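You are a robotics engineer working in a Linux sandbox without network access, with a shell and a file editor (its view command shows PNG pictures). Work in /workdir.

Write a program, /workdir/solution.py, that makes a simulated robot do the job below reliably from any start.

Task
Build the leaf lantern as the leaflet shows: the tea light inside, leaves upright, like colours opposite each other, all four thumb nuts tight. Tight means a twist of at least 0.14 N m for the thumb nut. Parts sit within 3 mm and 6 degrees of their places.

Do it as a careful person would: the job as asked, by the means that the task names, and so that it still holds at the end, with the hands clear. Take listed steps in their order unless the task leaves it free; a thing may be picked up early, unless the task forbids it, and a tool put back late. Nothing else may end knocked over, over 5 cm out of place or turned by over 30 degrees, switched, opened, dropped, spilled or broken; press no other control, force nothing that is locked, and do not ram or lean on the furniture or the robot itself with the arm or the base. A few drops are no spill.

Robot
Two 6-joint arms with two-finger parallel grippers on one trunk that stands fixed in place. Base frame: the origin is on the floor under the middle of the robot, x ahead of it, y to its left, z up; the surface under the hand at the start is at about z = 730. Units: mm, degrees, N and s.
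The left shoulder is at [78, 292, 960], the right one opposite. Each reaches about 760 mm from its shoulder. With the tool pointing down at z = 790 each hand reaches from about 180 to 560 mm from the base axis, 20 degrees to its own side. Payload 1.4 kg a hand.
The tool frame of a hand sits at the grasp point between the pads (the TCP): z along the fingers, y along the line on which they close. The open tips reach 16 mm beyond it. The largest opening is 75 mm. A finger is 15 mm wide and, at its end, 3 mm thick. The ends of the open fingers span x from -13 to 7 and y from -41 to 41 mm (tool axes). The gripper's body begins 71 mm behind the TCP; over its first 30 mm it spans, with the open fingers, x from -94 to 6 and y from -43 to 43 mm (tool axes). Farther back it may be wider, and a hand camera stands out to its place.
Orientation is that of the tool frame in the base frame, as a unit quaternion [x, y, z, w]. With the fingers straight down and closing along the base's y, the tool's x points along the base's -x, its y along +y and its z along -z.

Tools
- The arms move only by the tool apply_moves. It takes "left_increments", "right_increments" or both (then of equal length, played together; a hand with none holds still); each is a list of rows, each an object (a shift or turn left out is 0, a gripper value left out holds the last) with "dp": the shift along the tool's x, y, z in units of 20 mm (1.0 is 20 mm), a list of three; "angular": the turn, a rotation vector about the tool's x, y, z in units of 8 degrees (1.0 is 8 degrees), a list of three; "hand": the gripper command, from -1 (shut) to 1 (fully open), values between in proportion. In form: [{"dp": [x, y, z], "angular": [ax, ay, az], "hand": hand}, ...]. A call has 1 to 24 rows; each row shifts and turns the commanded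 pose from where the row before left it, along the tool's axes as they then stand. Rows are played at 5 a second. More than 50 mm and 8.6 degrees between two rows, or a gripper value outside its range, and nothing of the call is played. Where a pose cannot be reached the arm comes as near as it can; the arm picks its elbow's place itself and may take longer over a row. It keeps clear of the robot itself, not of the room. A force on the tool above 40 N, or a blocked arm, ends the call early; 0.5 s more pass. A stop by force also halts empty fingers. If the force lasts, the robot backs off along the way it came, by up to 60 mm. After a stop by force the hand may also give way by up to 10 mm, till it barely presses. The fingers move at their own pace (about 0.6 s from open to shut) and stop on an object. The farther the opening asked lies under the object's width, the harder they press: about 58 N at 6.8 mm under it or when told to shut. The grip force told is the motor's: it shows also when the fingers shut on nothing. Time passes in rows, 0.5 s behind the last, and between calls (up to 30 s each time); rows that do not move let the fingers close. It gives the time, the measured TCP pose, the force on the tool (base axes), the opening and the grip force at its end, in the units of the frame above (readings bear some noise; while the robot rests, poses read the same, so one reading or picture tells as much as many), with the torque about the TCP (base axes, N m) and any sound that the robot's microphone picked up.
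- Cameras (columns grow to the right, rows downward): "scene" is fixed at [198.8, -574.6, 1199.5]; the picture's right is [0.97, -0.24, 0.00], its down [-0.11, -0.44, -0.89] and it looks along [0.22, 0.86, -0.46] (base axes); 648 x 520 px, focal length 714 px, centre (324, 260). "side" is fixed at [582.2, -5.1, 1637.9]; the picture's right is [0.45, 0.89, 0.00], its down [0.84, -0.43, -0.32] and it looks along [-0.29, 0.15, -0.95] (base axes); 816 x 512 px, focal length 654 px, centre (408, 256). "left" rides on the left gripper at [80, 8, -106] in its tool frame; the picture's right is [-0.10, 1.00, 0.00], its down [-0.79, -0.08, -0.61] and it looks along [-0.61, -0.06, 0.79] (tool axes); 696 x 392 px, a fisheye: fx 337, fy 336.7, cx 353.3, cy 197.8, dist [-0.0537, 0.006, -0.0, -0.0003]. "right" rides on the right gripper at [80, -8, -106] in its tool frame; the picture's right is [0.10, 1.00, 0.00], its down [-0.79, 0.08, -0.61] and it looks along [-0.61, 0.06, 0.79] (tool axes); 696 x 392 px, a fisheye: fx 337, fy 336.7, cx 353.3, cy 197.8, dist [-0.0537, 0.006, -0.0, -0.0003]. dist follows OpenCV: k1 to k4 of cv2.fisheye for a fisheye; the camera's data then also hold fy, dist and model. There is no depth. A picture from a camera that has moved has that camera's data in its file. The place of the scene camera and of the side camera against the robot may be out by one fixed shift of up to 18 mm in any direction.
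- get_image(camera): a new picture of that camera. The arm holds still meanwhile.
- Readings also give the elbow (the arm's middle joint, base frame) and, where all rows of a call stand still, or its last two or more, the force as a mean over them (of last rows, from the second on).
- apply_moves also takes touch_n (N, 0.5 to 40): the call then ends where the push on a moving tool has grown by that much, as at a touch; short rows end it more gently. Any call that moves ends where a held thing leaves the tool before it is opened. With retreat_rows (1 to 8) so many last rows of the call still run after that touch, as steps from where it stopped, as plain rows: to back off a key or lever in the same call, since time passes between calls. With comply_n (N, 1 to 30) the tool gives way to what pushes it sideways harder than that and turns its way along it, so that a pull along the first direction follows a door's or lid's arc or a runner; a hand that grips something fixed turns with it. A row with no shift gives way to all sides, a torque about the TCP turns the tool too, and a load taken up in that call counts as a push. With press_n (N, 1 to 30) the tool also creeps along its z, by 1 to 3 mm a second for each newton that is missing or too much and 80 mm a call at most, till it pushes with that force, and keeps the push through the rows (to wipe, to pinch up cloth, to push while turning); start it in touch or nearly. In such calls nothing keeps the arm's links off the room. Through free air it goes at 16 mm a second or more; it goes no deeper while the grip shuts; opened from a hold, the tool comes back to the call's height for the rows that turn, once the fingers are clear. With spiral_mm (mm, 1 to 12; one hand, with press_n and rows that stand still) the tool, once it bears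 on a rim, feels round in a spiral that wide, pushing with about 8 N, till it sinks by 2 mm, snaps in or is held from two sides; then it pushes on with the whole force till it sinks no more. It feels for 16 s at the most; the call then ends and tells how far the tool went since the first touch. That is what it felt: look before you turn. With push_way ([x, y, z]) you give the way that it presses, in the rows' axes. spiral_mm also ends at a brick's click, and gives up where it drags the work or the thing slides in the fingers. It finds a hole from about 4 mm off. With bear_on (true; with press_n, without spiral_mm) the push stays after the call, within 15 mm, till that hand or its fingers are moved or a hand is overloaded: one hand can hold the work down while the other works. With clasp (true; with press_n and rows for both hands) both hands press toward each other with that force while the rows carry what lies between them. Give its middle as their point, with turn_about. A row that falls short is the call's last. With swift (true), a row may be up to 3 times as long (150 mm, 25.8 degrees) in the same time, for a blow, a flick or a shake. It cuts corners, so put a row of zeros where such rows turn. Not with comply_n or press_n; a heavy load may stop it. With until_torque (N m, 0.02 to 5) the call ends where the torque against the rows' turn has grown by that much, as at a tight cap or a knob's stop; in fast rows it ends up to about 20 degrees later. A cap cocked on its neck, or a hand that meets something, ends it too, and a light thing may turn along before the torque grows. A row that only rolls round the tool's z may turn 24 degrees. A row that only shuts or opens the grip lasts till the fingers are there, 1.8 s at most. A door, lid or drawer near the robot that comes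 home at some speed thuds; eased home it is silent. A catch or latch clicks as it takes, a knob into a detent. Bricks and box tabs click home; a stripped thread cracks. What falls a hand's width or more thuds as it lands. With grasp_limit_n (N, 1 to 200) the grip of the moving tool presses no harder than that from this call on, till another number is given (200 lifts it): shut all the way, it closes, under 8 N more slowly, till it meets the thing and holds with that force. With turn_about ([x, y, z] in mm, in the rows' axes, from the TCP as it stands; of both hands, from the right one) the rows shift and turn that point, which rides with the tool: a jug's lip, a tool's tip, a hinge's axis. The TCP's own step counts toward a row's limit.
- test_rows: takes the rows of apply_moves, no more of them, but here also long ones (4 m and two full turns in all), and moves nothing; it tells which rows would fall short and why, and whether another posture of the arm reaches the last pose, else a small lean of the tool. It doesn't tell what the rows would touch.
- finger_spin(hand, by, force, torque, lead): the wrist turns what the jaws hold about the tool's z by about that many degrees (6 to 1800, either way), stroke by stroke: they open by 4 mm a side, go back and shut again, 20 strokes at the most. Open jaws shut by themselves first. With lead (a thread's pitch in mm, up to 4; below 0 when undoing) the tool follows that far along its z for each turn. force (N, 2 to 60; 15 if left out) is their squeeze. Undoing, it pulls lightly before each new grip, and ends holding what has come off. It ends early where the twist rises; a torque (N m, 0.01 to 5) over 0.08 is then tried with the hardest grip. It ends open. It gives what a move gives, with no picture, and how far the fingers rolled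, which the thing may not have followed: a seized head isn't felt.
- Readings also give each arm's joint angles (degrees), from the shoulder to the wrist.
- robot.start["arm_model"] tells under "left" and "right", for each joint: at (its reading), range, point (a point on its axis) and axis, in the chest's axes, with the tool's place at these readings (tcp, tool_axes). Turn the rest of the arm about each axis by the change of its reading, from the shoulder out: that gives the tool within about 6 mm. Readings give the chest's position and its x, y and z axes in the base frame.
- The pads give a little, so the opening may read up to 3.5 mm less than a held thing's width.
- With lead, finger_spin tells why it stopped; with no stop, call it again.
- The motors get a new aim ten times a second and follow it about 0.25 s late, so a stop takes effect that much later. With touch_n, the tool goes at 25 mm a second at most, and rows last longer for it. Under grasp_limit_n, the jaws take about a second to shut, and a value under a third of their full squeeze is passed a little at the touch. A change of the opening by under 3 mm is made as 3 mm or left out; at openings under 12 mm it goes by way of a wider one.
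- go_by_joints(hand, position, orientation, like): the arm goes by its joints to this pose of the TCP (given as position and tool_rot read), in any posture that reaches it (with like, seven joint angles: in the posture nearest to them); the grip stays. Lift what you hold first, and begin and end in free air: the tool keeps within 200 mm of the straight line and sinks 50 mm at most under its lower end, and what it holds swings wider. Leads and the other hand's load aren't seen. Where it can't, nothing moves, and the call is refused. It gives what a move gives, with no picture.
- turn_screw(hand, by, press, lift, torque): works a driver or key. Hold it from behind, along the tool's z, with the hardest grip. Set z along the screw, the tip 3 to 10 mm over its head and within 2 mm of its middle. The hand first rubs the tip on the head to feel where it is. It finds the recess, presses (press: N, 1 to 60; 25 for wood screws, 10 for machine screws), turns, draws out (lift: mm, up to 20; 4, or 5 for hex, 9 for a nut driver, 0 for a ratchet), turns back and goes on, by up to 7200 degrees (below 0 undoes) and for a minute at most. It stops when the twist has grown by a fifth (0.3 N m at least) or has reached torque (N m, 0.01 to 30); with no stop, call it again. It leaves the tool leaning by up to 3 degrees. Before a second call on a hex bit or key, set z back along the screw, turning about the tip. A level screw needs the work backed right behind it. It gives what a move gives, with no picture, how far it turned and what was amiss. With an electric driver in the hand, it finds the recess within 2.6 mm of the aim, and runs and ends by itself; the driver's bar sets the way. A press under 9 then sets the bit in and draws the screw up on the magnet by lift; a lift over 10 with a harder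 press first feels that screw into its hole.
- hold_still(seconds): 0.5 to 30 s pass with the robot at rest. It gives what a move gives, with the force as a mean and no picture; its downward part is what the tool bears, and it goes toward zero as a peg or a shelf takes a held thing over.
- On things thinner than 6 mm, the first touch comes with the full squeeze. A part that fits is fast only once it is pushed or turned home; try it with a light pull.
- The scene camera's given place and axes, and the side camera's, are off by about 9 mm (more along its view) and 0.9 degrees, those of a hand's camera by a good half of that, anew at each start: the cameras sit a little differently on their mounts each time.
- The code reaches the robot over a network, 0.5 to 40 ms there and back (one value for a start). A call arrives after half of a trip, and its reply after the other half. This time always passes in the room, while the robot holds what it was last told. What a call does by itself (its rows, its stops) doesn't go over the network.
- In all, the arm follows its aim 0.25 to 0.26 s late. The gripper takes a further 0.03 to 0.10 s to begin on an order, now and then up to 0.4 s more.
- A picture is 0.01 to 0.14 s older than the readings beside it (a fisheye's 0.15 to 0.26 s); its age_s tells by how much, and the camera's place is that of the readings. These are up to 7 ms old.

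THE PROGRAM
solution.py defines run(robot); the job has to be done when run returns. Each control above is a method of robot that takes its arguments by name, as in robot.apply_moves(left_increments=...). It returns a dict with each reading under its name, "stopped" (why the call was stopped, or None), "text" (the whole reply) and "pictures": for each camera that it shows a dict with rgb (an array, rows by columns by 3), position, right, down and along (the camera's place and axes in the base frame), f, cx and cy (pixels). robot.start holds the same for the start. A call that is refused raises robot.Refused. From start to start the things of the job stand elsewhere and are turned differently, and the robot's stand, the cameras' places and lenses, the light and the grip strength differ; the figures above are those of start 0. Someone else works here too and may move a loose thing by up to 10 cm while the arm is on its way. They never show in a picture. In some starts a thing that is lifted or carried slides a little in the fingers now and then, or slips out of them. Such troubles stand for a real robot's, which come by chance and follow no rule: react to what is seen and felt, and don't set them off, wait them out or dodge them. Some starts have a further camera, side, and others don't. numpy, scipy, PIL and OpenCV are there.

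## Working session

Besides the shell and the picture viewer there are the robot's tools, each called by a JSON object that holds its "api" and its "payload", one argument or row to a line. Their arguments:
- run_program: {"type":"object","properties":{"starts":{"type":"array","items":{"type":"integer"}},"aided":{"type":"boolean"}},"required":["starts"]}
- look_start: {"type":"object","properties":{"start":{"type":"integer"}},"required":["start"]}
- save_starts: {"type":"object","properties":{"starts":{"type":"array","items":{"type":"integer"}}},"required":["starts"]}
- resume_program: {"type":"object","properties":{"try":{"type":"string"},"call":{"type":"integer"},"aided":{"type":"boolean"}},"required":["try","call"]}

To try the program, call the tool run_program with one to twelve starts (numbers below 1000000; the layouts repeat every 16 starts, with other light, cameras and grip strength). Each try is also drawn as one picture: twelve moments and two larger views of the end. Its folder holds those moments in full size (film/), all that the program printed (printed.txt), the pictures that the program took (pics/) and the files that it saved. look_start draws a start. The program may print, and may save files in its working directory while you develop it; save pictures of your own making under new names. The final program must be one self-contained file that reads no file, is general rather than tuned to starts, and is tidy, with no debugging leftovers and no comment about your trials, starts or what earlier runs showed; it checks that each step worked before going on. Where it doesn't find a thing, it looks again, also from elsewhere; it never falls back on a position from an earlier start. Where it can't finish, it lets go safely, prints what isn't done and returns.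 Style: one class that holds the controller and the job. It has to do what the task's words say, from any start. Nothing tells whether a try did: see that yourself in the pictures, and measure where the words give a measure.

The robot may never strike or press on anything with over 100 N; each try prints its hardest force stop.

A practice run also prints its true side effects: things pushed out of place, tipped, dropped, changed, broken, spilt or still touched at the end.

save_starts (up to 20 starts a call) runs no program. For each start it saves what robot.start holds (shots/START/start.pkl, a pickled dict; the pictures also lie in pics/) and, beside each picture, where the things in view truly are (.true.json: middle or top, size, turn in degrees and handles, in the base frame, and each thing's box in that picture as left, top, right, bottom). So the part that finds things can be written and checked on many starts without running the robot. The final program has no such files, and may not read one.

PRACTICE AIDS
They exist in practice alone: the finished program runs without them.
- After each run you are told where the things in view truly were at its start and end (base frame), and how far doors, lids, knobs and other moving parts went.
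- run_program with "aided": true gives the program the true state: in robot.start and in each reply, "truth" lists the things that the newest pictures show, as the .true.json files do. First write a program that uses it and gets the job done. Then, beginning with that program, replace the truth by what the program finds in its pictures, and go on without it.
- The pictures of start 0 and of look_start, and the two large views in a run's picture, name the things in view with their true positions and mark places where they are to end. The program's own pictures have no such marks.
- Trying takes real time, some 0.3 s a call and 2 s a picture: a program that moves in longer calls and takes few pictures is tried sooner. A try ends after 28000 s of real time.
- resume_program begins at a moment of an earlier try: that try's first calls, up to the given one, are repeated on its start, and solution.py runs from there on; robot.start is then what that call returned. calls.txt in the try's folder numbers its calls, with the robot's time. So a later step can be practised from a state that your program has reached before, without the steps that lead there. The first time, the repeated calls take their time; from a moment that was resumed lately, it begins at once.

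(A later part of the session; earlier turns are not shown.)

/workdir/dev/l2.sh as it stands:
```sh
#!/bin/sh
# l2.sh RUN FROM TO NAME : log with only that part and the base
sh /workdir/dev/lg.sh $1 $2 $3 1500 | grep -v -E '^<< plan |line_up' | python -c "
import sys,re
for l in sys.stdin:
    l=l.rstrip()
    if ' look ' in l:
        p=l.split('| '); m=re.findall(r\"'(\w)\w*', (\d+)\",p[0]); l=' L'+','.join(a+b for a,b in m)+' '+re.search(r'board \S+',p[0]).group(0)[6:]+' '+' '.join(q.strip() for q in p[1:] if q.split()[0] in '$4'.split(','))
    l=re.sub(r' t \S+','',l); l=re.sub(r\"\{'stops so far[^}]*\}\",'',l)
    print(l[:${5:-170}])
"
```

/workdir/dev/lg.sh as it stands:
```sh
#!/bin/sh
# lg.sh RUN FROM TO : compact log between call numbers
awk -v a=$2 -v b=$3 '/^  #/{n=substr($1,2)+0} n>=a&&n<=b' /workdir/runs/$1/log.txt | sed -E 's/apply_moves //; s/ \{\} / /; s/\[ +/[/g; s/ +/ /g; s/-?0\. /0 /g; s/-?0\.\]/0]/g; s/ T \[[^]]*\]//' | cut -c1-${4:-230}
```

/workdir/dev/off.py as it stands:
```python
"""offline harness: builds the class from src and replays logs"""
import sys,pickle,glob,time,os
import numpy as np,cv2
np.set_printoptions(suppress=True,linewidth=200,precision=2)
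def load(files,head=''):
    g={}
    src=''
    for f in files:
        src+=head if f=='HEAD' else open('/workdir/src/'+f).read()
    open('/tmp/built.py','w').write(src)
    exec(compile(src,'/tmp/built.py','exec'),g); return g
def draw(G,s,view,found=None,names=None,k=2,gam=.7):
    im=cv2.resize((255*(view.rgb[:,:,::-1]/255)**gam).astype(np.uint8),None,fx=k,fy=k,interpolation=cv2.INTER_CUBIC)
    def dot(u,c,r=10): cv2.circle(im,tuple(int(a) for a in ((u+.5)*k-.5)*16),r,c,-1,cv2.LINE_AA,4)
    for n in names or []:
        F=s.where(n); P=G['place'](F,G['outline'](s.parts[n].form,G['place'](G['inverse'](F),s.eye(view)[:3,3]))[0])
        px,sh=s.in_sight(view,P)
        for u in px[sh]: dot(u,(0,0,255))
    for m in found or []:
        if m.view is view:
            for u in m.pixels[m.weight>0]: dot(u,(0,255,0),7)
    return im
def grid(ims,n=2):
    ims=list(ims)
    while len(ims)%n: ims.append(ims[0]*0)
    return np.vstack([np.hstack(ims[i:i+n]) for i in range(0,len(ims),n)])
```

{"api": "run_program", "payload": {
  "starts": [320,321,323,324,325,326,327,329,330,331,334,339]
}}

```text
start 320: the program ran to its end; ended at 1862 s after 1476 calls; force stops 0; side effects: none; picture: runs/037_start320/film.png
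truly, at the start (base frame, mm): battery tea light middle [293.0, -74.0, 755.0], turned 100.0 degrees; grooved post middle [300.0, 437.0, 789.0], turned -90.0 degrees; lantern pane middle [343.0, -113.0, 788.0], turned -90.0 degrees; grooved post middle [300.0, 382.0, 789.0], turned -90.0 degrees; lantern pane middle [433.0, -113.0, 788.0], turned -90.0 degrees; grooved post middle [300.0, 327.0, 789.0], turned -90.0 degrees; lantern pane middle [478.0, -113.0, 788.0], turned -90.0 degrees; grooved post middle [300.0, 272.0, 789.0], turned -90.0 degrees; lantern pane middle [388.0, -113.0, 788.0], turned -90.0 degrees; lantern roof middle [422.0, 301.0, 750.0], turned 138.0 degrees; lantern dome middle [190.0, 109.0, 757.0], turned 77.0 degrees; thumb nut middle [251.0, 66.0, 746.0], turned -65.0 degrees; thumb nut middle [290.0, 24.0, 746.0], turned 5.0 degrees; thumb nut middle [288.0, 148.0, 746.0], turned 158.0 degrees; thumb nut middle [293.0, 106.0, 746.0], turned -101.0 degrees; lantern work board middle [350.0, 122.0, 745.0], turned -90.0 degrees
truly, at the end (base frame, mm): grooved post middle [455.0, 72.0, 801.0], turned 180.0 degrees; lantern pane middle [455.0, 121.0, 800.0], turned -90.0 degrees; grooved post middle [356.0, 171.0, 801.0], turned -90.0 degrees; lantern pane middle [405.0, 72.0, 800.0], turned 180.0 degrees; grooved post middle [356.0, 72.0, 801.0], turned -178.0 degrees; lantern pane middle [355.0, 121.0, 800.0], turned -90.0 degrees; lantern pane middle [405.0, 171.0, 800.0], turned 180.0 degrees; lantern roof middle [406.0, 121.0, 862.0], turned 90.0 degrees; lantern dome middle [406.0, 122.0, 882.0], turned -13.0 degrees; thumb nut middle [356.0, 172.0, 863.0], turned -45.0 degrees; thumb nut middle [456.0, 72.0, 863.0], turned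 114.0 degrees; thumb nut middle [456.0, 172.0, 863.0], turned -166.0 degrees; thumb nut middle [356.0, 72.0, 863.0], turned 87.0 degrees; leaf pane middle [346.0, 608.0, 739.0], turned 0.0 degrees; leaf pane middle [451.0, 597.0, 739.0], turned 144.0 degrees; leaf pane middle [343.0, 692.0, 739.0], turned -94.0 degrees
survey 32; light 32; clear 73; bring 99; light 140; post3 185; post0 232; post1 275; post2 324; pane0 370; pane1 417; pane2 459; pane3 508; roof 537; *drop [!550 the thumb nut slipped out of the fingers] @nut0 -27,-83,126 L0 nut0 600; [!614 the thumb nut slipped out of the fingers] @nut3 -93,-54,7 L0 nut3 663; nut1 693; nut2 725; faste 801; faste 876; faste 955; faste 1029; faste 1114; faste 1166; faste 1262; faste 1334; faste 1356; faste 1374; faste 1395; faste 1416; bring 1442; [!1444 the left hand did not get there: out of reach] bring 1446; crown 1473; The lantern is built.
stand 1476; 3769 s real, 193 cpu

start 321: the program ran to its end; ended at 1843 s after 1514 calls; force stops 0; side effects: none; picture: runs/037_start321/film.png
truly, at the start (base frame, mm): battery tea light middle [380.0, -340.0, 755.0], turned -19.0 degrees; grooved post middle [400.0, 287.0, 789.0], turned -90.0 degrees; lantern pane middle [443.0, -263.0, 788.0], turned -90.0 degrees; grooved post middle [400.0, 232.0, 789.0], turned -90.0 degrees; lantern pane middle [533.0, -263.0, 788.0], turned -90.0 degrees; grooved post middle [400.0, 177.0, 789.0], turned -90.0 degrees; lantern pane middle [578.0, -263.0, 788.0], turned -90.0 degrees; grooved post middle [400.0, 122.0, 789.0], turned -90.0 degrees; lantern pane middle [488.0, -263.0, 788.0], turned -90.0 degrees; lantern roof middle [512.0, 176.0, 749.0], turned -14.0 degrees; lantern dome middle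 [302.0, -321.0, 757.0], turned 83.0 degrees; thumb nut middle [341.0, 77.0, 746.0], turned -170.0 degrees; thumb nut middle [342.0, -53.0, 746.0], turned -168.0 degrees; thumb nut middle [403.0, 2.0, 746.0], turned -112.0 degrees; thumb nut middle [393.0, -56.0, 746.0], turned 22.0 degrees; lantern work board middle [450.0, -28.0, 745.0], turned -90.0 degrees
truly, at the end (base frame, mm): battery tea light middle [507.0, -28.0, 768.0], turned 22.0 degrees; grooved post middle [555.0, 22.0, 801.0], turned -90.0 degrees; lantern pane middle [555.0, -28.0, 800.0], turned -90.0 degrees; grooved post middle [456.0, -78.0, 801.0], turned -179.0 degrees; lantern pane middle [506.0, -78.0, 800.0], turned 180.0 degrees; grooved post middle [455.0, 22.0, 801.0], turned -90.0 degrees; lantern pane middle [455.0, -28.0, 800.0], turned -90.0 degrees; grooved post middle [556.0, -77.0, 801.0], turned -178.0 degrees; lantern pane middle [506.0, 22.0, 800.0], turned -180.0 degrees; lantern roof middle [506.0, -28.0, 862.0], turned 0.0 degrees; lantern dome middle [507.0, -29.0, 882.0], turned 120.0 degrees; thumb nut middle [555.0, 23.0, 863.0], turned -103.0 degrees; thumb nut middle [456.0, -78.0, 863.0], turned 103.0 degrees; thumb nut middle [455.0, 22.0, 863.0], turned 180.0 degrees; thumb nut middle [556.0, -77.0, 863.0], turned -135.0 degrees; leaf pane middle [446.0, 458.0, 739.0], turned 0.0 degrees
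survey 32; light 65; clear 128; bring 158; light 158; post0 202; post3 241; post2 286; post1 329; pane0 380; pane1 426; pane2 470; pane3 515; roof 551; nut3 586; nut2 617; *drop [!630 the thumb nut slipped out of the fingers] @nut0 -82,94,7 L0 nut0 689; nut1 718; faste 795; faste 868; faste 947; faste 1028; faste 1111; faste 1174; faste 1278; faste 1355; faste 1375; faste 1393; faste 1412; faste 1430; bring 1463; *drop [!1476 the dome slipped out of the fingers] @dome -112,-271,18 L0 bring 1486; crown 1512; The lantern is built.
stand 1514; 3869 s real, 198 cpu

start 323: the program ran to its end; ended at 2108 s after 1700 calls; force stops 0; side effects: none; picture: runs/037_start323/film.png
truly, at the start (base frame, mm): battery tea light middle [228.0, -44.0, 755.0], turned 154.0 degrees; grooved post middle [350.0, 337.0, 789.0], turned -90.0 degrees; lantern pane middle [394.0, -213.0, 788.0], turned -90.0 degrees; grooved post middle [350.0, 282.0, 789.0], turned -90.0 degrees; lantern pane middle [484.0, -213.0, 788.0], turned -90.0 degrees; grooved post middle [350.0, 227.0, 789.0], turned -90.0 degrees; lantern pane middle [529.0, -213.0, 788.0], turned -90.0 degrees; grooved post middle [350.0, 172.0, 789.0], turned -90.0 degrees; lantern pane middle [439.0, -213.0, 788.0], turned -90.0 degrees; lantern roof middle [534.0, 322.0, 749.0], turned -93.0 degrees; lantern dome middle [332.0, -302.0, 757.0], turned 10.0 degrees; thumb nut middle [329.0, 131.0, 746.0], turned 95.0 degrees; thumb nut middle [347.0, -85.0, 746.0], turned -145.0 degrees; thumb nut middle [295.0, -8.0, 746.0], turned -90.0 degrees; thumb nut middle [295.0, -63.0, 746.0], turned -90.0 degrees; lantern work board middle [400.0, 22.0, 745.0], turned -90.0 degrees
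truly, at the end (base frame, mm): battery tea light middle [456.0, 22.0, 768.0], turned 95.0 degrees; grooved post middle [506.0, -28.0, 801.0], turned -180.0 degrees; lantern pane middle [506.0, 22.0, 800.0], turned -90.0 degrees; grooved post middle [506.0, 72.0, 801.0], turned -90.0 degrees; lantern pane middle [457.0, -28.0, 800.0], turned -180.0 degrees; grooved post middle [406.0, -28.0, 801.0], turned -179.0 degrees; lantern pane middle [406.0, 21.0, 800.0], turned -90.0 degrees; grooved post middle [406.0, 71.0, 801.0], turned 179.0 degrees; lantern pane middle [456.0, 71.0, 800.0], turned -180.0 degrees; lantern roof middle [457.0, 22.0, 862.0], turned -180.0 degrees; lantern dome middle [457.0, 22.0, 882.0], turned 56.0 degrees; thumb nut middle [406.0, 72.0, 863.0], turned -95.0 degrees; thumb nut middle [506.0, -28.0, 863.0], turned 59.0 degrees; thumb nut middle [406.0, -28.0, 863.0], turned -95.0 degrees; thumb nut middle [506.0, 72.0, 863.0], turned -156.0 degrees; leaf pane middle [396.0, 508.0, 739.0], turned 0.0 degrees
survey 32; light 75; clear 96; bring 122; light 122; post3 162; post2 204; post1 248; post0 290; pane0 342; pane1 382; pane2 426; pane3 467; roof 501; *drop [!515 the thumb nut slipped out of the fingers] @nut1 -155,-67,7 L0 nut1 560; *drop [!576 the thumb nut slipped out of the fingers] @nut3 -45,19,7 L5 nut3 625; nut2 736; *drop [!760 the thumb nut slipped out of the fingers] @nut0 -108,-45,7 L0 nut0 807; faste 888; faste 966; faste 1062; faste 1142; faste 1221; faste 1277; faste 1429; faste 1511; faste 1529; faste 1547; faste 1565; faste 1587; bring 1640; *drop [!1652 the dome slipped out of the fingers] @dome -69,-322,18 L0 bring 1662; crown 1698; The lantern is built.
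stand 1700; 4234 s real, 229 cpu

start 324: the program ran to its end; ended at 435 s after 289 calls; force stops 0; side effects: none; picture: runs/037_start324/film.png
truly, at the start (base frame, mm): battery tea light middle [410.0, -379.0, 755.0], turned -89.0 degrees; grooved post middle [350.0, 287.0, 789.0], turned -90.0 degrees; lantern pane middle [394.0, -263.0, 788.0], turned -90.0 degrees; grooved post middle [350.0, 232.0, 789.0], turned -90.0 degrees; lantern pane middle [484.0, -263.0, 788.0], turned -90.0 degrees; grooved post middle [350.0, 177.0, 789.0], turned -90.0 degrees; lantern pane middle [529.0, -263.0, 788.0], turned -90.0 degrees; grooved post middle [350.0, 122.0, 789.0], turned -90.0 degrees; lantern pane middle [439.0, -263.0, 788.0], turned -90.0 degrees; lantern roof middle [498.0, 178.0, 749.0], turned -52.0 degrees; lantern dome middle [479.0, -161.0, 757.0], turned 86.0 degrees; thumb nut middle [358.0, -102.0, 747.0], turned -28.0 degrees; thumb nut middle [353.0, 43.0, 747.0], turned -167.0 degrees; thumb nut middle [336.0, -7.0, 746.0], turned 51.0 degrees; thumb nut middle [295.0, -113.0, 746.0], turned -90.0 degrees; lantern work board middle [400.0, -28.0, 745.0], turned -90.0 degrees
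truly, at the end (base frame, mm): battery tea light middle [456.0, -28.0, 768.0], turned -54.0 degrees; grooved post middle [547.0, 38.0, 750.0], turned 143.0 degrees; lantern pane middle [394.0, -263.0, 788.0], turned -90.0 degrees; grooved post middle [505.0, 22.0, 801.0], turned -91.0 degrees; lantern pane middle [484.0, -263.0, 788.0], turned -90.0 degrees; grooved post middle [405.0, -78.0, 801.0], turned -179.0 degrees; lantern pane middle [529.0, -263.0, 788.0], turned -90.0 degrees; grooved post middle [505.0, -78.0, 801.0], turned -180.0 degrees; lantern pane middle [439.0, -263.0, 788.0], turned -90.0 degrees; lantern roof middle [498.0, 178.0, 749.0], turned -52.0 degrees; lantern dome middle [479.0, -161.0, 757.0], turned 86.0 degrees; thumb nut middle [358.0, -102.0, 747.0], turned -28.0 degrees; thumb nut middle [353.0, 43.0, 747.0], turned -167.0 degrees; thumb nut middle [336.0, -7.0, 746.0], turned 51.0 degrees; thumb nut middle [295.0, -113.0, 746.0], turned -90.0 degrees; leaf pane middle [396.0, 458.0, 739.0], turned 0.0 degrees
survey 32; light 62; clear 62; bring 62; light 62; post0 111; [!124 the post slipped out of the fingers] @post3 147,65,12 L90 [!133 the post lies where no hand can take it] @post3 147,66,12 L90 post2 188; post1 236; [!236 the post lies where no hand can take it] @post3 147,65,12 L90 [!245 the post lies where no hand can take it] @post3 147,65,12 L90 [!252 the post lies where no hand can take it] @post3 147,65,12 L90 [!259 the post lies where no hand can take it] @post3 147,65,12 L90 [!266 the post lies where no hand can take it] @post3 147,65,12 L90 [!273 the post lies where no hand can take it] @post3 147,65,12 L90 [!280 the post lies where no hand can take it] @post3 147,65,12 L90 [!287 the post lies where no hand can take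 it] The lantern is not finished: the posts and all after that are not done, because the post lies where no hand can take it.
stand 289; 849 s real, 161 cpu

start 325: the program ran to its end; ended at 2324 s after 1814 calls; force stops 4, the hardest at 58 N; side effects: none; picture: runs/037_start325/film.png
truly, at the start (base frame, mm): battery tea light middle [331.0, -211.0, 755.0], turned -70.0 degrees; grooved post middle [450.0, 337.0, 789.0], turned -90.0 degrees; lantern pane middle [494.0, -213.0, 788.0], turned -90.0 degrees; grooved post middle [450.0, 282.0, 789.0], turned -90.0 degrees; lantern pane middle [584.0, -213.0, 788.0], turned -90.0 degrees; grooved post middle [450.0, 227.0, 789.0], turned -90.0 degrees; lantern pane middle [629.0, -213.0, 788.0], turned -90.0 degrees; grooved post middle [450.0, 172.0, 789.0], turned -90.0 degrees; lantern pane middle [539.0, -213.0, 788.0], turned -90.0 degrees; lantern roof middle [607.0, 341.0, 749.0], turned 136.0 degrees; lantern dome middle [332.0, -73.0, 757.0], turned 172.0 degrees; thumb nut middle [469.0, 130.0, 746.0], turned -121.0 degrees; thumb nut middle [470.0, -74.0, 747.0], turned -29.0 degrees; thumb nut middle [396.0, 47.0, 746.0], turned 113.0 degrees; thumb nut middle [441.0, 76.0, 746.0], turned -83.0 degrees; lantern work board middle [500.0, 22.0, 745.0], turned -90.0 degrees
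truly, at the end (base frame, mm): battery tea light middle [556.0, 22.0, 768.0], turned -53.0 degrees; grooved post middle [606.0, 72.0, 801.0], turned -91.0 degrees; lantern pane middle [606.0, 22.0, 800.0], turned -90.0 degrees; grooved post middle [606.0, -28.0, 801.0], turned -90.0 degrees; lantern pane middle [556.0, -29.0, 800.0], turned -180.0 degrees; grooved post middle [506.0, -28.0, 801.0], turned -180.0 degrees; lantern pane middle [506.0, 22.0, 800.0], turned -90.0 degrees; grooved post middle [506.0, 72.0, 801.0], turned -91.0 degrees; lantern pane middle [557.0, 72.0, 800.0], turned 180.0 degrees; lantern roof middle [557.0, 21.0, 862.0], turned 90.0 degrees; lantern dome middle [436.0, -159.0, 755.0], turned -60.0 degrees; thumb nut middle [606.0, 72.0, 863.0], turned -24.0 degrees; thumb nut middle [506.0, -28.0, 863.0], turned -138.0 degrees; thumb nut middle [506.0, 72.0, 863.0], turned 14.0 degrees; thumb nut middle [606.0, -28.0, 863.0], turned 104.0 degrees; leaf pane middle [496.0, 508.0, 739.0], turned 0.0 degrees
survey 32; light 32; clear 112; bring 144; light 169; post2 222; post3 264; post1 313; post0 357; pane0 396; pane1 441; pane2 492; pane3 549; roof 587; *drop [!601 the thumb nut slipped out of the fingers] @nut2 -53,-3,129 L179 [!633 the thumb nut has not stayed as it was put] @nut2 -129,78,10 L90 nut2 696; [!699 the thumb nut is not where it was] @nut1 -100,147,7 L0 nut1 736; *drop [!748 the thumb nut slipped out of the fingers] @nut0 -18,79,8 L0 nut0 790; *drop [!805 the thumb nut slipped out of the fingers] @nut3 -92,-9,126 L180 [!836 the thumb nut has not stayed as it was put] @nut3 -145,76,10 L91 [!862 the thumb nut has not stayed as it was put] @nut3 -156,82,7 L0 nut3 897; faste 971; faste 1045; faste 1141; faste 1226; faste 1310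; faste 1365; faste 1485; faste 1609; [!1628 the right hand did not get there: stopped in row 4 (right hand): the h] faste 1652; faste 1671; faste 1693; faste 1716; bring 1749; *drop [!1762 the dome slipped out of the fingers] @dome -42,-169,18 L130 [!1778 the right hand did not get there: stopped in row 4 (right hand): the f] [!1785 the right hand did not get there: stopped in row 3 (right hand): the f] [!1793 the right hand did not get there: stopped in row 2 (right hand): the f] [!1796 the dome is not where it was] @dome -59,-166,18 L130 [!1810 the right hand did not get there: stopped in row 4 (right hand): the f] [!1813 the dome is not where it was] The lantern is not finished: the dome and all after that are not done, because the dome is not where it was.
stand 1814; 4393 s real, 305 cpu

start 326: the program ran to its end; ended at 1751 s after 1412 calls; force stops 0; side effects: none; picture: runs/037_start326/film.png
truly, at the start (base frame, mm): battery tea light middle [191.0, 38.0, 755.0], turned -123.0 degrees; grooved post middle [300.0, 287.0, 789.0], turned -90.0 degrees; lantern pane middle [343.0, -263.0, 788.0], turned -90.0 degrees; grooved post middle [300.0, 232.0, 789.0], turned -90.0 degrees; lantern pane middle [433.0, -263.0, 788.0], turned -90.0 degrees; grooved post middle [300.0, 177.0, 789.0], turned -90.0 degrees; lantern pane middle [478.0, -263.0, 788.0], turned -90.0 degrees; grooved post middle [300.0, 122.0, 789.0], turned -90.0 degrees; lantern pane middle [388.0, -263.0, 788.0], turned -90.0 degrees; lantern roof middle [417.0, 218.0, 749.0], turned 92.0 degrees; lantern dome middle [249.0, -386.0, 757.0], turned -15.0 degrees; thumb nut middle [299.0, 58.0, 746.0], turned -121.0 degrees; thumb nut middle [284.0, -33.0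, 746.0], turned 175.0 degrees; thumb nut middle [302.0, -87.0, 746.0], turned 162.0 degrees; thumb nut middle [245.0, -35.0, 746.0], turned -118.0 degrees; lantern work board middle [350.0, -28.0, 745.0], turned -90.0 degrees
truly, at the end (base frame, mm): battery tea light middle [405.0, -28.0, 768.0], turned 167.0 degrees; grooved post middle [355.0, 22.0, 801.0], turned -91.0 degrees; lantern pane middle [455.0, -28.0, 800.0], turned -90.0 degrees; grooved post middle [355.0, -78.0, 801.0], turned -90.0 degrees; lantern pane middle [405.0, -78.0, 800.0], turned 180.0 degrees; grooved post middle [455.0, 22.0, 801.0], turned -2.0 degrees; lantern pane middle [354.0, -28.0, 800.0], turned -90.0 degrees; grooved post middle [454.0, -78.0, 801.0], turned 179.0 degrees; lantern pane middle [405.0, 22.0, 800.0], turned 180.0 degrees; lantern roof middle [406.0, -29.0, 862.0], turned 90.0 degrees; lantern dome middle [405.0, -29.0, 882.0], turned 90.0 degrees; thumb nut middle [455.0, 22.0, 863.0], turned -47.0 degrees; thumb nut middle [355.0, 22.0, 863.0], turned 95.0 degrees; thumb nut middle [355.0, -78.0, 863.0], turned -128.0 degrees; thumb nut middle [455.0, -78.0, 863.0], turned -11.0 degrees; leaf pane middle [346.0, 458.0, 739.0], turned 0.0 degrees
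survey 32; light 32; clear 54; bring 54; light 87; post0 134; post1 173; post2 224; post3 266; pane0 315; pane1 359; pane2 400; pane3 445; roof 474; nut2 510; nut1 540; *drop [!553 the thumb nut slipped out of the fingers] @nut0 40,164,10 L90 nut0 610; nut3 646; faste 721; faste 794; faste 871; faste 950; faste 1048; faste 1099; faste 1199; faste 1276; faste 1297; faste 1319; faste 1340; faste 1358; bring 1382; crown 1410; The lantern is built.
stand 1412; 3624 s real, 183 cpu

start 327: the program ran to its end; ended at 2033 s after 1640 calls; force stops 0; side effects: none; picture: runs/037_start327/film.png
truly, at the start (base frame, mm): battery tea light middle [294.0, -141.0, 755.0], turned 67.0 degrees; grooved post middle [300.0, 437.0, 789.0], turned -90.0 degrees; lantern pane middle [343.0, -113.0, 788.0], turned -90.0 degrees; grooved post middle [300.0, 382.0, 789.0], turned -90.0 degrees; lantern pane middle [433.0, -113.0, 788.0], turned -90.0 degrees; grooved post middle [300.0, 327.0, 789.0], turned -90.0 degrees; lantern pane middle [478.0, -113.0, 788.0], turned -90.0 degrees; grooved post middle [300.0, 272.0, 789.0], turned -90.0 degrees; lantern pane middle [388.0, -113.0, 788.0], turned -90.0 degrees; lantern roof middle [412.0, 385.0, 749.0], turned 170.0 degrees; lantern dome middle [476.0, -3.0, 757.0], turned 89.0 degrees; thumb nut middle [246.0, 154.0, 746.0], turned 163.0 degrees; thumb nut middle [286.0, 173.0, 746.0], turned -87.0 degrees; thumb nut middle [353.0, 229.0, 746.0], turned 45.0 degrees; thumb nut middle [293.0, 35.0, 746.0], turned -131.0 degrees; lantern base middle [405.0, 122.0, 803.0], turned -90.0 degrees
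truly, at the end (base frame, mm): battery tea light middle [407.0, 120.0, 768.0], turned 0.0 degrees; grooved post middle [456.0, 71.0, 801.0], turned -179.0 degrees; lantern pane middle [455.0, 121.0, 800.0], turned -90.0 degrees; grooved post middle [356.0, 170.0, 801.0], turned -91.0 degrees; lantern pane middle [406.0, 70.0, 800.0], turned -180.0 degrees; grooved post middle [355.0, 71.0, 801.0], turned -90.0 degrees; lantern pane middle [355.0, 120.0, 800.0], turned -90.0 degrees; grooved post middle [455.0, 171.0, 801.0], turned -89.0 degrees; lantern pane middle [406.0, 170.0, 800.0], turned 0.0 degrees; lantern roof middle [406.0, 120.0, 862.0], turned -180.0 degrees; lantern dome middle [406.0, 121.0, 882.0], turned 168.0 degrees; thumb nut middle [356.0, 71.0, 863.0], turned 97.0 degrees; thumb nut middle [356.0, 171.0, 863.0], turned 117.0 degrees; thumb nut middle [456.0, 171.0, 863.0], turned 162.0 degrees; thumb nut middle [456.0, 71.0, 863.0], turned 11.0 degrees; leaf pane middle [451.0, 597.0, 739.0], turned 144.0 degrees
survey 32; light 32; clear 76; bring 158; light 220; post3 264; post0 303; post1 344; post2 388; pane0 431; pane1 482; pane2 522; pane3 568; roof 609; nut2 645; nut1 672; [!683 the thumb nut slipped out of the fingers] @nut0 68,56,8 L0 nut0 721; *drop [!734 the thumb nut slipped out of the fingers] @nut3 -75,-8,7 L0 nut3 773; faste 852; faste 930; faste 1032; faste 1115; faste 1196; faste 1240; faste 1386; faste 1459; faste 1481; faste 1519; faste 1538; faste 1559; bring 1585; *drop [!1598 the dome slipped out of the fingers] @dome -16,-156,18 L0 bring 1609; crown 1638; The lantern is built.
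stand 1640; 4088 s real, 202 cpu

start 329: the program ran to its end; ended at 2104 s after 1678 calls; force stops 0; side effects: none; picture: runs/037_start329/film.png
truly, at the start (base frame, mm): battery tea light middle [456.0, -70.0, 755.0], turned 115.0 degrees; grooved post middle [350.0, 387.0, 789.0], turned -90.0 degrees; lantern pane middle [393.0, -163.0, 788.0], turned -90.0 degrees; grooved post middle [350.0, 332.0, 789.0], turned -90.0 degrees; lantern pane middle [483.0, -163.0, 788.0], turned -90.0 degrees; grooved post middle [350.0, 277.0, 789.0], turned -90.0 degrees; lantern pane middle [528.0, -163.0, 788.0], turned -90.0 degrees; grooved post middle [350.0, 222.0, 789.0], turned -90.0 degrees; lantern pane middle [438.0, -163.0, 788.0], turned -90.0 degrees; lantern roof middle [498.0, 319.0, 749.0], turned 77.0 degrees; lantern dome middle [293.0, -167.0, 757.0], turned -25.0 degrees; thumb nut middle [324.0, 186.0, 746.0], turned -169.0 degrees; thumb nut middle [336.0, -13.0, 746.0], turned 148.0 degrees; thumb nut middle [374.0, 178.0, 746.0], turned 153.0 degrees; thumb nut middle [343.0, 76.0, 746.0], turned 82.0 degrees; lantern work board middle [400.0, 72.0, 745.0], turned -90.0 degrees
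truly, at the end (base frame, mm): battery tea light middle [457.0, 73.0, 768.0], turned 174.0 degrees; grooved post middle [405.0, 123.0, 801.0], turned 178.0 degrees; lantern pane middle [506.0, 73.0, 800.0], turned -90.0 degrees; grooved post middle [405.0, 23.0, 801.0], turned 180.0 degrees; lantern pane middle [456.0, 23.0, 800.0], turned -180.0 degrees; grooved post middle [505.0, 124.0, 801.0], turned -90.0 degrees; lantern pane middle [406.0, 73.0, 800.0], turned -90.0 degrees; grooved post middle [506.0, 24.0, 801.0], turned -180.0 degrees; lantern pane middle [456.0, 123.0, 800.0], turned -180.0 degrees; lantern roof middle [456.0, 73.0, 862.0], turned 0.0 degrees; lantern dome middle [456.0, 73.0, 882.0], turned -37.0 degrees; thumb nut middle [505.0, 123.0, 863.0], turned -151.0 degrees; thumb nut middle [405.0, 23.0, 863.0], turned 73.0 degrees; thumb nut middle [405.0, 123.0, 863.0], turned 88.0 degrees; thumb nut middle [505.0, 23.0, 863.0], turned -119.0 degrees; leaf pane middle [396.0, 558.0, 739.0], turned 0.0 degrees
survey 32; light 65; clear 65; bring 92; light 92; post0 147; post1 201; post2 244; post3 285; pane0 330; pane1 373; pane2 415; pane3 455; roof 492; *drop [!508 the thumb nut slipped out of the fingers] @nut2 -36,8,9 L0 nut2 551; *drop [!564 the thumb nut slipped out of the fingers] @nut1 -6,64,8 L0 nut1 611; nut3 652; *drop [!697 the thumb nut slipped out of the fingers] @nut0 -85,-156,10 L90 nut0 776; faste 861; faste 939; [!945 the left hand is held up by something] faste 1049; faste 1131; faste 1236; faste 1323; faste 1424; faste 1506; faste 1527; faste 1545; [!1563 the left hand did not get there: stopped in row 4 (left hand): the hel] faste 1588; faste 1608; bring 1639; crown 1675; The lantern is built.
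stand 1678; 4166 s real, 215 cpu

start 330: the program ran to its end; ended at 2383 s after 1889 calls; force stops 0; side effects: none; picture: runs/037_start330/film.png
truly, at the start (base frame, mm): battery tea light middle [263.0, 159.0, 752.0], turned 131.0 degrees; grooved post middle [400.0, 437.0, 789.0], turned -90.0 degrees; lantern pane middle [443.0, -113.0, 788.0], turned -90.0 degrees; grooved post middle [400.0, 382.0, 789.0], turned -90.0 degrees; lantern pane middle [533.0, -113.0, 788.0], turned -90.0 degrees; grooved post middle [400.0, 327.0, 789.0], turned -90.0 degrees; lantern pane middle [578.0, -113.0, 788.0], turned -90.0 degrees; grooved post middle [400.0, 272.0, 789.0], turned -90.0 degrees; lantern pane middle [488.0, -113.0, 788.0], turned -90.0 degrees; lantern roof middle [553.0, 369.0, 749.0], turned -105.0 degrees; lantern dome middle [530.0, -219.0, 757.0], turned -69.0 degrees; thumb nut middle [411.0, 109.0, 747.0], turned -42.0 degrees; thumb nut middle [361.0, 175.0, 746.0], turned -80.0 degrees; thumb nut middle [345.0, 92.0, 746.0], turned -90.0 degrees; thumb nut middle [406.0, 38.0, 747.0], turned -46.0 degrees; lantern work board middle [450.0, 122.0, 745.0], turned -90.0 degrees
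truly, at the end (base frame, mm): battery tea light middle [454.0, 133.0, 768.0], turned -173.0 degrees; grooved post middle [403.0, 183.0, 801.0], turned -89.0 degrees; lantern pane middle [502.0, 131.0, 800.0], turned -91.0 degrees; grooved post middle [402.0, 83.0, 801.0], turned -180.0 degrees; lantern pane middle [452.0, 82.0, 800.0], turned 180.0 degrees; grooved post middle [502.0, 82.0, 801.0], turned -90.0 degrees; lantern pane middle [402.0, 133.0, 800.0], turned -91.0 degrees; grooved post middle [503.0, 182.0, 801.0], turned -91.0 degrees; lantern pane middle [453.0, 183.0, 800.0], turned 179.0 degrees; lantern roof middle [453.0, 132.0, 862.0], turned 180.0 degrees; lantern dome middle [583.0, -28.0, 755.0], turned 18.0 degrees; thumb nut middle [402.0, 83.0, 863.0], turned -167.0 degrees; thumb nut middle [402.0, 183.0, 863.0], turned -150.0 degrees; thumb nut middle [502.0, 183.0, 863.0], turned 134.0 degrees; thumb nut middle [502.0, 83.0, 863.0], turned 136.0 degrees; leaf pane middle [446.0, 608.0, 739.0], turned 0.0 degrees
survey 32; light 78; clear 119; bring 150; light 150; post1 195; post0 250; post2 299; post3 344; pane0 395; pane1 451; pane2 493; pane3 549; roof 584; *drop [!599 the thumb nut slipped out of the fingers] @nut1 -94,-51,10 L90 [!619 the right hand does not see the thumb nut] nut1 673; nut0 712; *drop [!724 the thumb nut slipped out of the fingers] @nut3 -16,-34,7 L178 [!923 the thumb nut lies where no hand can take it] @nut3 -16,-33,8 L178 *drop [!950 the thumb nut slipped out of the fingers] @nut2 -114,4,7 L180 [!978 the thumb nut has not stayed as it was put] @nut2 -100,29,10 L92 [!1004 the thumb nut has not stayed as it was put] @nut2 -75,62,7 L0 [!1022 the thumb nut slipped out of the fingers] @nut2 -75,61,7 L0 nut2 1068; [!1096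 the thumb nut has not stayed as it was put] @nut3 -98,29,10 L91 [!1124 the thumb nut has not stayed as it was put] @nut3 -65,61,10 L47 nut3 1181; faste 1181; faste 1181; faste 1264; faste 1345; faste 1431; faste 1491; faste 1599; faste 1682; faste 1704; faste 1723; faste 1741; faste 1758; bring 1791; *drop [!1805 the dome slipped out of the fingers] @dome 136,-151,19 L130 [!1816 the right hand does not see the dome] [!1818 the right hand does not see the dome] [!1846 the dome lies where no hand can take it] @dome 136,-152,17 L133 [!1855 the dome lies where no hand can take it] @dome 136,-151,17 L134 [!1868 the dome is not where it was] @dome 133,-151,17 L134 [!1878 the dome lies where no hand can take it] @dome 133,-150,16 L133 [!1887 the dome lies where no hand can take it] The lantern is not finished: the dome and all after that are not done, because the dome lies where no hand can take it.
stand 1889; 4349 s real, 341 cpu

start 331: the program ran to its end; ended at 2036 s after 1653 calls; force stops 0; side effects: none; picture: runs/037_start331/film.png
truly, at the start (base frame, mm): battery tea light middle [338.0, -103.0, 755.0], turned -75.0 degrees; grooved post middle [450.0, 237.0, 789.0], turned -90.0 degrees; lantern pane middle [493.0, -313.0, 788.0], turned -90.0 degrees; grooved post middle [450.0, 182.0, 789.0], turned -90.0 degrees; lantern pane middle [583.0, -313.0, 788.0], turned -90.0 degrees; grooved post middle [450.0, 127.0, 789.0], turned -90.0 degrees; lantern pane middle [628.0, -313.0, 788.0], turned -90.0 degrees; grooved post middle [450.0, 72.0, 789.0], turned -90.0 degrees; lantern pane middle [538.0, -313.0, 788.0], turned -90.0 degrees; lantern roof middle [589.0, 133.0, 749.0], turned 79.0 degrees; lantern dome middle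 [368.0, -420.0, 757.0], turned 42.0 degrees; thumb nut middle [535.0, 22.0, 747.0], turned 38.0 degrees; thumb nut middle [446.0, -28.0, 746.0], turned 57.0 degrees; thumb nut middle [491.0, -189.0, 746.0], turned 121.0 degrees; thumb nut middle [437.0, -128.0, 746.0], turned -28.0 degrees; leaf pane middle [496.0, 408.0, 739.0], turned 0.0 degrees
truly, at the end (base frame, mm): battery tea light middle [554.0, -78.0, 768.0], turned -76.0 degrees; grooved post middle [604.0, -28.0, 801.0], turned -90.0 degrees; lantern pane middle [554.0, -28.0, 800.0], turned -180.0 degrees; grooved post middle [504.0, -129.0, 801.0], turned -89.0 degrees; lantern pane middle [503.0, -78.0, 800.0], turned 90.0 degrees; grooved post middle [504.0, -29.0, 801.0], turned -91.0 degrees; lantern pane middle [554.0, -128.0, 800.0], turned 0.0 degrees; grooved post middle [604.0, -128.0, 801.0], turned -89.0 degrees; lantern pane middle [604.0, -78.0, 800.0], turned -90.0 degrees; lantern roof middle [555.0, -79.0, 862.0], turned 90.0 degrees; lantern dome middle [555.0, -79.0, 882.0], turned 87.0 degrees; thumb nut middle [504.0, -28.0, 863.0], turned -38.0 degrees; thumb nut middle [504.0, -128.0, 863.0], turned -33.0 degrees; thumb nut middle [604.0, -128.0, 863.0], turned -17.0 degrees; thumb nut middle [604.0, -28.0, 863.0], turned 72.0 degrees; leaf pane middle [496.0, 408.0, 739.0], turned 0.0 degrees
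survey 32; light 69; clear 127; bring 174; light 174; post0 216; post3 267; post2 309; post1 351; pane1 395; pane0 440; pane3 487; pane2 548; roof 593; *drop [!607 the thumb nut slipped out of the fingers] @nut0 -10,-111,7 L0 nut0 648; *drop [!659 the thumb nut slipped out of the fingers] @nut2 -137,206,7 L0 nut2 695; *drop [!709 the thumb nut slipped out of the fingers] @nut1 -58,-94,7 L0 nut1 763; *drop [!779 the thumb nut slipped out of the fingers] @nut3 -107,-77,7 L180 [!808 the thumb nut has not stayed as it was put] @nut3 -156,-112,10 L88 nut3 867; faste 940; faste 1011; faste 1100; faste 1177; faste 1264; faste 1322; faste 1433; faste 1514; faste 1533; faste 1550; faste 1569; faste 1587; bring 1617; crown 1650; The lantern is built.
stand 1653; 4013 s real, 217 cpu

start 334: the program ran to its end; ended at 1844 s after 1517 calls; force stops 0; side effects: none; picture: runs/037_start334/film.png
truly, at the start (base frame, mm): battery tea light middle [232.0, 106.0, 755.0], turned 138.0 degrees; grooved post middle [300.0, 337.0, 789.0], turned -90.0 degrees; lantern pane middle [343.0, -213.0, 788.0], turned -90.0 degrees; grooved post middle [300.0, 282.0, 789.0], turned -90.0 degrees; lantern pane middle [433.0, -213.0, 788.0], turned -90.0 degrees; grooved post middle [300.0, 227.0, 789.0], turned -90.0 degrees; lantern pane middle [478.0, -213.0, 788.0], turned -90.0 degrees; grooved post middle [300.0, 172.0, 789.0], turned -90.0 degrees; lantern pane middle [388.0, -213.0, 788.0], turned -90.0 degrees; lantern roof middle [422.0, 292.0, 749.0], turned -51.0 degrees; lantern dome middle [222.0, -264.0, 757.0], turned -161.0 degrees; thumb nut middle [298.0, 113.0, 746.0], turned -153.0 degrees; thumb nut middle [301.0, 30.0, 746.0], turned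 122.0 degrees; thumb nut middle [245.0, -8.0, 746.0], turned -90.0 degrees; thumb nut middle [295.0, -86.0, 746.0], turned -167.0 degrees; lantern work board middle [350.0, 22.0, 745.0], turned -90.0 degrees
truly, at the end (base frame, mm): battery tea light middle [405.0, 22.0, 768.0], turned 166.0 degrees; grooved post middle [355.0, -29.0, 801.0], turned -178.0 degrees; lantern pane middle [455.0, 22.0, 800.0], turned -90.0 degrees; grooved post middle [455.0, 72.0, 801.0], turned -180.0 degrees; lantern pane middle [405.0, -28.0, 800.0], turned -180.0 degrees; grooved post middle [355.0, 71.0, 801.0], turned 179.0 degrees; lantern pane middle [355.0, 21.0, 800.0], turned -90.0 degrees; grooved post middle [455.0, -28.0, 801.0], turned -180.0 degrees; lantern pane middle [405.0, 71.0, 800.0], turned -180.0 degrees; lantern roof middle [405.0, 21.0, 862.0], turned -90.0 degrees; lantern dome middle [406.0, 21.0, 882.0], turned -154.0 degrees; thumb nut middle [354.0, 71.0, 863.0], turned 146.0 degrees; thumb nut middle [355.0, -29.0, 863.0], turned 130.0 degrees; thumb nut middle [454.0, 72.0, 863.0], turned 16.0 degrees; thumb nut middle [455.0, -28.0, 863.0], turned -30.0 degrees; leaf pane middle [346.0, 508.0, 739.0], turned 0.0 degrees
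survey 32; light 67; clear 90; bring 110; light 110; post0 160; post2 216; post3 269; post1 311; pane0 358; pane1 410; pane2 459; pane3 504; roof 541; nut1 580; nut3 614; nut0 650; nut2 695; faste 775; faste 851; faste 943; faste 1022; faste 1105; faste 1166; faste 1268; faste 1346; faste 1364; faste 1385; faste 1404; faste 1422; bring 1448; *drop [!1462 the dome slipped out of the fingers] @dome 17,-178,23 L8 bring 1472; crown 1514; The lantern is built.
stand 1517; 3637 s real, 188 cpu

start 339: the program ran to its end; ended at 1287 s after 999 calls; force stops 0; side effects: none; picture: runs/037_start339/film.png
truly, at the start (base frame, mm): battery tea light middle [228.0, -44.0, 755.0], turned 154.0 degrees; grooved post middle [350.0, 337.0, 789.0], turned -90.0 degrees; lantern pane middle [393.0, -213.0, 788.0], turned -90.0 degrees; grooved post middle [350.0, 282.0, 789.0], turned -90.0 degrees; lantern pane middle [483.0, -213.0, 788.0], turned -90.0 degrees; grooved post middle [350.0, 227.0, 789.0], turned -90.0 degrees; lantern pane middle [528.0, -213.0, 788.0], turned -90.0 degrees; grooved post middle [350.0, 172.0, 789.0], turned -90.0 degrees; lantern pane middle [438.0, -213.0, 788.0], turned -90.0 degrees; lantern roof middle [534.0, 322.0, 749.0], turned -94.0 degrees; lantern dome middle [332.0, -302.0, 757.0], turned 10.0 degrees; thumb nut middle [329.0, 131.0, 746.0], turned 95.0 degrees; thumb nut middle [347.0, -85.0, 746.0], turned -145.0 degrees; thumb nut middle [295.0, -8.0, 746.0], turned -90.0 degrees; thumb nut middle [295.0, -63.0, 746.0], turned -90.0 degrees; lantern base middle [455.0, 22.0, 803.0], turned -90.0 degrees
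truly, at the end (base frame, mm): battery tea light middle [390.0, -42.0, 768.0], turned 109.0 degrees; grooved post middle [440.0, -92.0, 801.0], turned -179.0 degrees; lantern pane middle [440.0, -42.0, 800.0], turned -90.0 degrees; grooved post middle [440.0, 8.0, 801.0], turned -180.0 degrees; lantern pane middle [391.0, -93.0, 800.0], turned -180.0 degrees; grooved post middle [341.0, -93.0, 801.0], turned -180.0 degrees; lantern pane middle [340.0, -43.0, 800.0], turned -90.0 degrees; grooved post middle [340.0, 7.0, 801.0], turned -90.0 degrees; lantern pane middle [390.0, 8.0, 800.0], turned -179.0 degrees; lantern roof middle [390.0, -43.0, 862.0], turned -180.0 degrees; lantern dome middle [332.0, -302.0, 757.0], turned 10.0 degrees; thumb nut middle [340.0, 8.0, 869.0], turned 23.0 degrees; thumb nut middle [440.0, -92.0, 869.0], turned -158.0 degrees; thumb nut middle [440.0, 8.0, 869.0], turned -141.0 degrees; thumb nut middle [419.0, 6.0, 866.0], turned 14.0 degrees; leaf pane middle [396.0, 508.0, 739.0], turned 0.0 degrees
survey 32; light 72; clear 94; bring 120; light 120; post3 194; [!244 the left hand does not get the post right down] post2 274; post1 327; [!382 the left hand does not get the post right down] post0 417; pane0 456; pane1 498; pane2 537; pane3 580; [!593 the roof slipped out of the fingers] @roof 125,215,11 L0 roof 635; nut3 668; *drop [!681 the thumb nut slipped out of the fingers] @nut2 -57,87,7 L0 nut2 717; [!755 the thumb nut slipped out of the fingers] @nut1 -137,19,7 L0 [!838 the thumb nut slipped out of the fingers] @nut1 23,-16,128 L90 [!849 the thumb nut lies where no hand can take it] @nut1 23,-16,128 L90 nut0 920; [!920 the thumb nut lies where no hand can take it] @nut1 19,-20,128 L90 [!929 the thumb nut lies where no hand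 can take it] @nut1 19,-20,128 L90 [!940 the thumb nut lies where no hand can take it] @nut1 19,-20,128 L90 [!951 the thumb nut lies where no hand can take it] @nut1 19,-20,128 L90 [!962 the thumb nut lies where no hand can take it] @nut1 19,-20,128 L90 [!973 the thumb nut lies where no hand can take it] @nut1 19,-20,128 L90 [!985 the thumb nut lies where no hand can take it] @nut1 19,-20,128 L90 [!996 the thumb nut lies where no hand can take it] The lantern is not finished: the thumb nuts and all after that are not done, because the thumb nut lies where no hand can take it.
stand 999; 2012 s real, 311 cpu
```

```bash
cd /workdir; sh dev/l2.sh 037_start325 1770 1800 dome 200 | grep -v 'follow_b\|back_off\|recover\|regain' | cut -c1-200 | head -48; cd dev;  python rp.py 037_start325 /workdir/v/a.png 1773,1 1775,1.5,dome,15 1777,1.5,dome,15 1784,1.5,dome,15
```

```text
 #1771 right 21 w 74.7 F [-0.6, 0.2, 0.5]
 Lr1772 0.97 
<< locate dome True 2.0s
** FOUND dome <[-41.88 -154.78 29.82] z[-0.01 -0.77 -0.64] yaw -1> None 0.27
>> clear_site
>> set_aside dome
<< plan_aside dome [None None] 5.0s
>> take_fallen dome
<< plan_righting dome {cost=28.16 hand=right frame=<[-41.88 -154.78 29.82] z[-0.01 -0.77 -0.64] yaw -92> grip=<[8.91 -0.02 28.39] z[-1. 0 0] yaw 87>} 0.7s
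>> pick right dome <[8.91 -0.02 28.39] z[-1. 0 0] yaw 87>
>> travel right <[-42.34 -182.25 63.39] z[0.02 0.64 -0.77] yaw -91> 28
 #1773 right 24 w 28.1 F [2.9, -0.2, -0.5]
 #1774 right 2 w 28.1 F [0.3, 0.3, 0.0]
 Lr1775 0.96 dome 0.93/52 [0.56 0.08 0.16 1.83 -0.21 0 ]
 #1776 right 2 w 28.9 F [-3.3, -2.1, 13.2]
 Lr1777 0.90 dome 0.38/57 [-0.56 -0.31 -0.4 -1.64 0.15 0 ]
 Lr1777 0.89 dome 0.97/57 [-0.22 -0.04 -0.04 -0.03 0.18 0 ]
 #1778 right 4 w 28.5 F [0.1, -3.1, 9.5] stopped in row 4 (right hand): the force on the tool passed its limit at 44 N (the readings are from after the stop); the commanded pose is now the measured on
>> bar right <[-35.61 -186.28 9.24] z[0.03 0.63 -0.78] yaw -88> did not get there: stopped in row 4 (right hand): the force on the tool passed i
!! TROUBLE 1778 the right hand did not get there: stopped in row 4 (right hand): the force on the tool passed its limit at 44 N (the readings are from after the stop); the commanded pose is now the me
 #1779 right 3 w 28.1 F [0.4, -0.2, 0.2] stopped in row 3 (right hand): the held thing left the tool; the commanded pose is now the measured one 
>> bar right <[-38.78 -164.5 72.95] z[0 0.75 -0.66] yaw -91> did not get there: stopped in row 3 (right hand): the held thing left the tool;
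 #1780 right 2 w 28.1 F [0.5, -0.4, -0.5] 
>> crown
>> clear_site
>> set_aside dome
<< plan_aside dome [None None] 5.0s
>> take_fallen dome
<< plan_righting dome {cost=32.73 hand=right frame=<[-36.71 -149.99 28.56] z[0.02 -0.75 -0.66] yaw -92> grip=<[9.98 -0.11 25.38] z[-0.97 0 0.26] yaw 0>} 0.8s
>> pick right dome <[9.98 -0.11 25.38] z[-0.97 0 0.26] yaw 0>
>> travel right <[-36.33 -175.66 64.39] z[0.02 0.44 -0.9 ] yaw -89> 28
 #1781 right 8 w 28.1 F [-0.4, -0.1, 1.1] 
 Lr1782 0.98 dome 0.38/39 [0.13 1. -0.25 -0.97 -0.8 0 ]
 Lr1782 0.99 dome 1.00/42 [0.08 -0.03 0.04 -0.11 0.18 0 ]
 #1783 right 2 w 28.5 F [-2.8, -5.6, 27.3] 
 Lr1784 0.64 dome 0.46/43 [0.01 0.59 0.51 -0.73 0.16 0 ]
 Lr1784 0.64 dome 0.94/41 [0 -0.1 -0.11 0.29 -0.28 0 ]
 #1785 right 4 w 28.5 F [-1.5, -2.4, 13.9] stopped in row 3 (right hand): the force on the tool passed its limit at 46 N (the readings are from after the stop); the commanded pose is now the measured 
>> bar right <[-42.28 -170.96 3.94] z[0.03 0.43 -0.9 ] yaw -87> did not get there: stopped in row 3 (right hand): the force on the tool passed i
!! TROUBLE 1785 the right hand did not get there: stopped in row 3 (right hand): the force on the tool passed its limit at 46 N (the readings are from after the stop); the commanded pose is now the me
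 #1786 right 2 w 28.1 F [0.6, -0.2, -0.2] 
>> crown
>> clear_site
>> set_aside dome
<< plan_aside dome [None None] 5.0s
>> take_fallen dome
<< plan_righting dome {cost=27.89 hand=right frame=<[-45.66 -148.44 27.22] z[0.04 -0.77 -0.64] yaw -92> grip=<[12.05 -0.27 26.96] z[-0.98 0 -0.17] yaw -180>} 0.8s
>> pick right dome <[12.05 -0.27 26.96] z[-0.98 0 -0.17] yaw -180>
```

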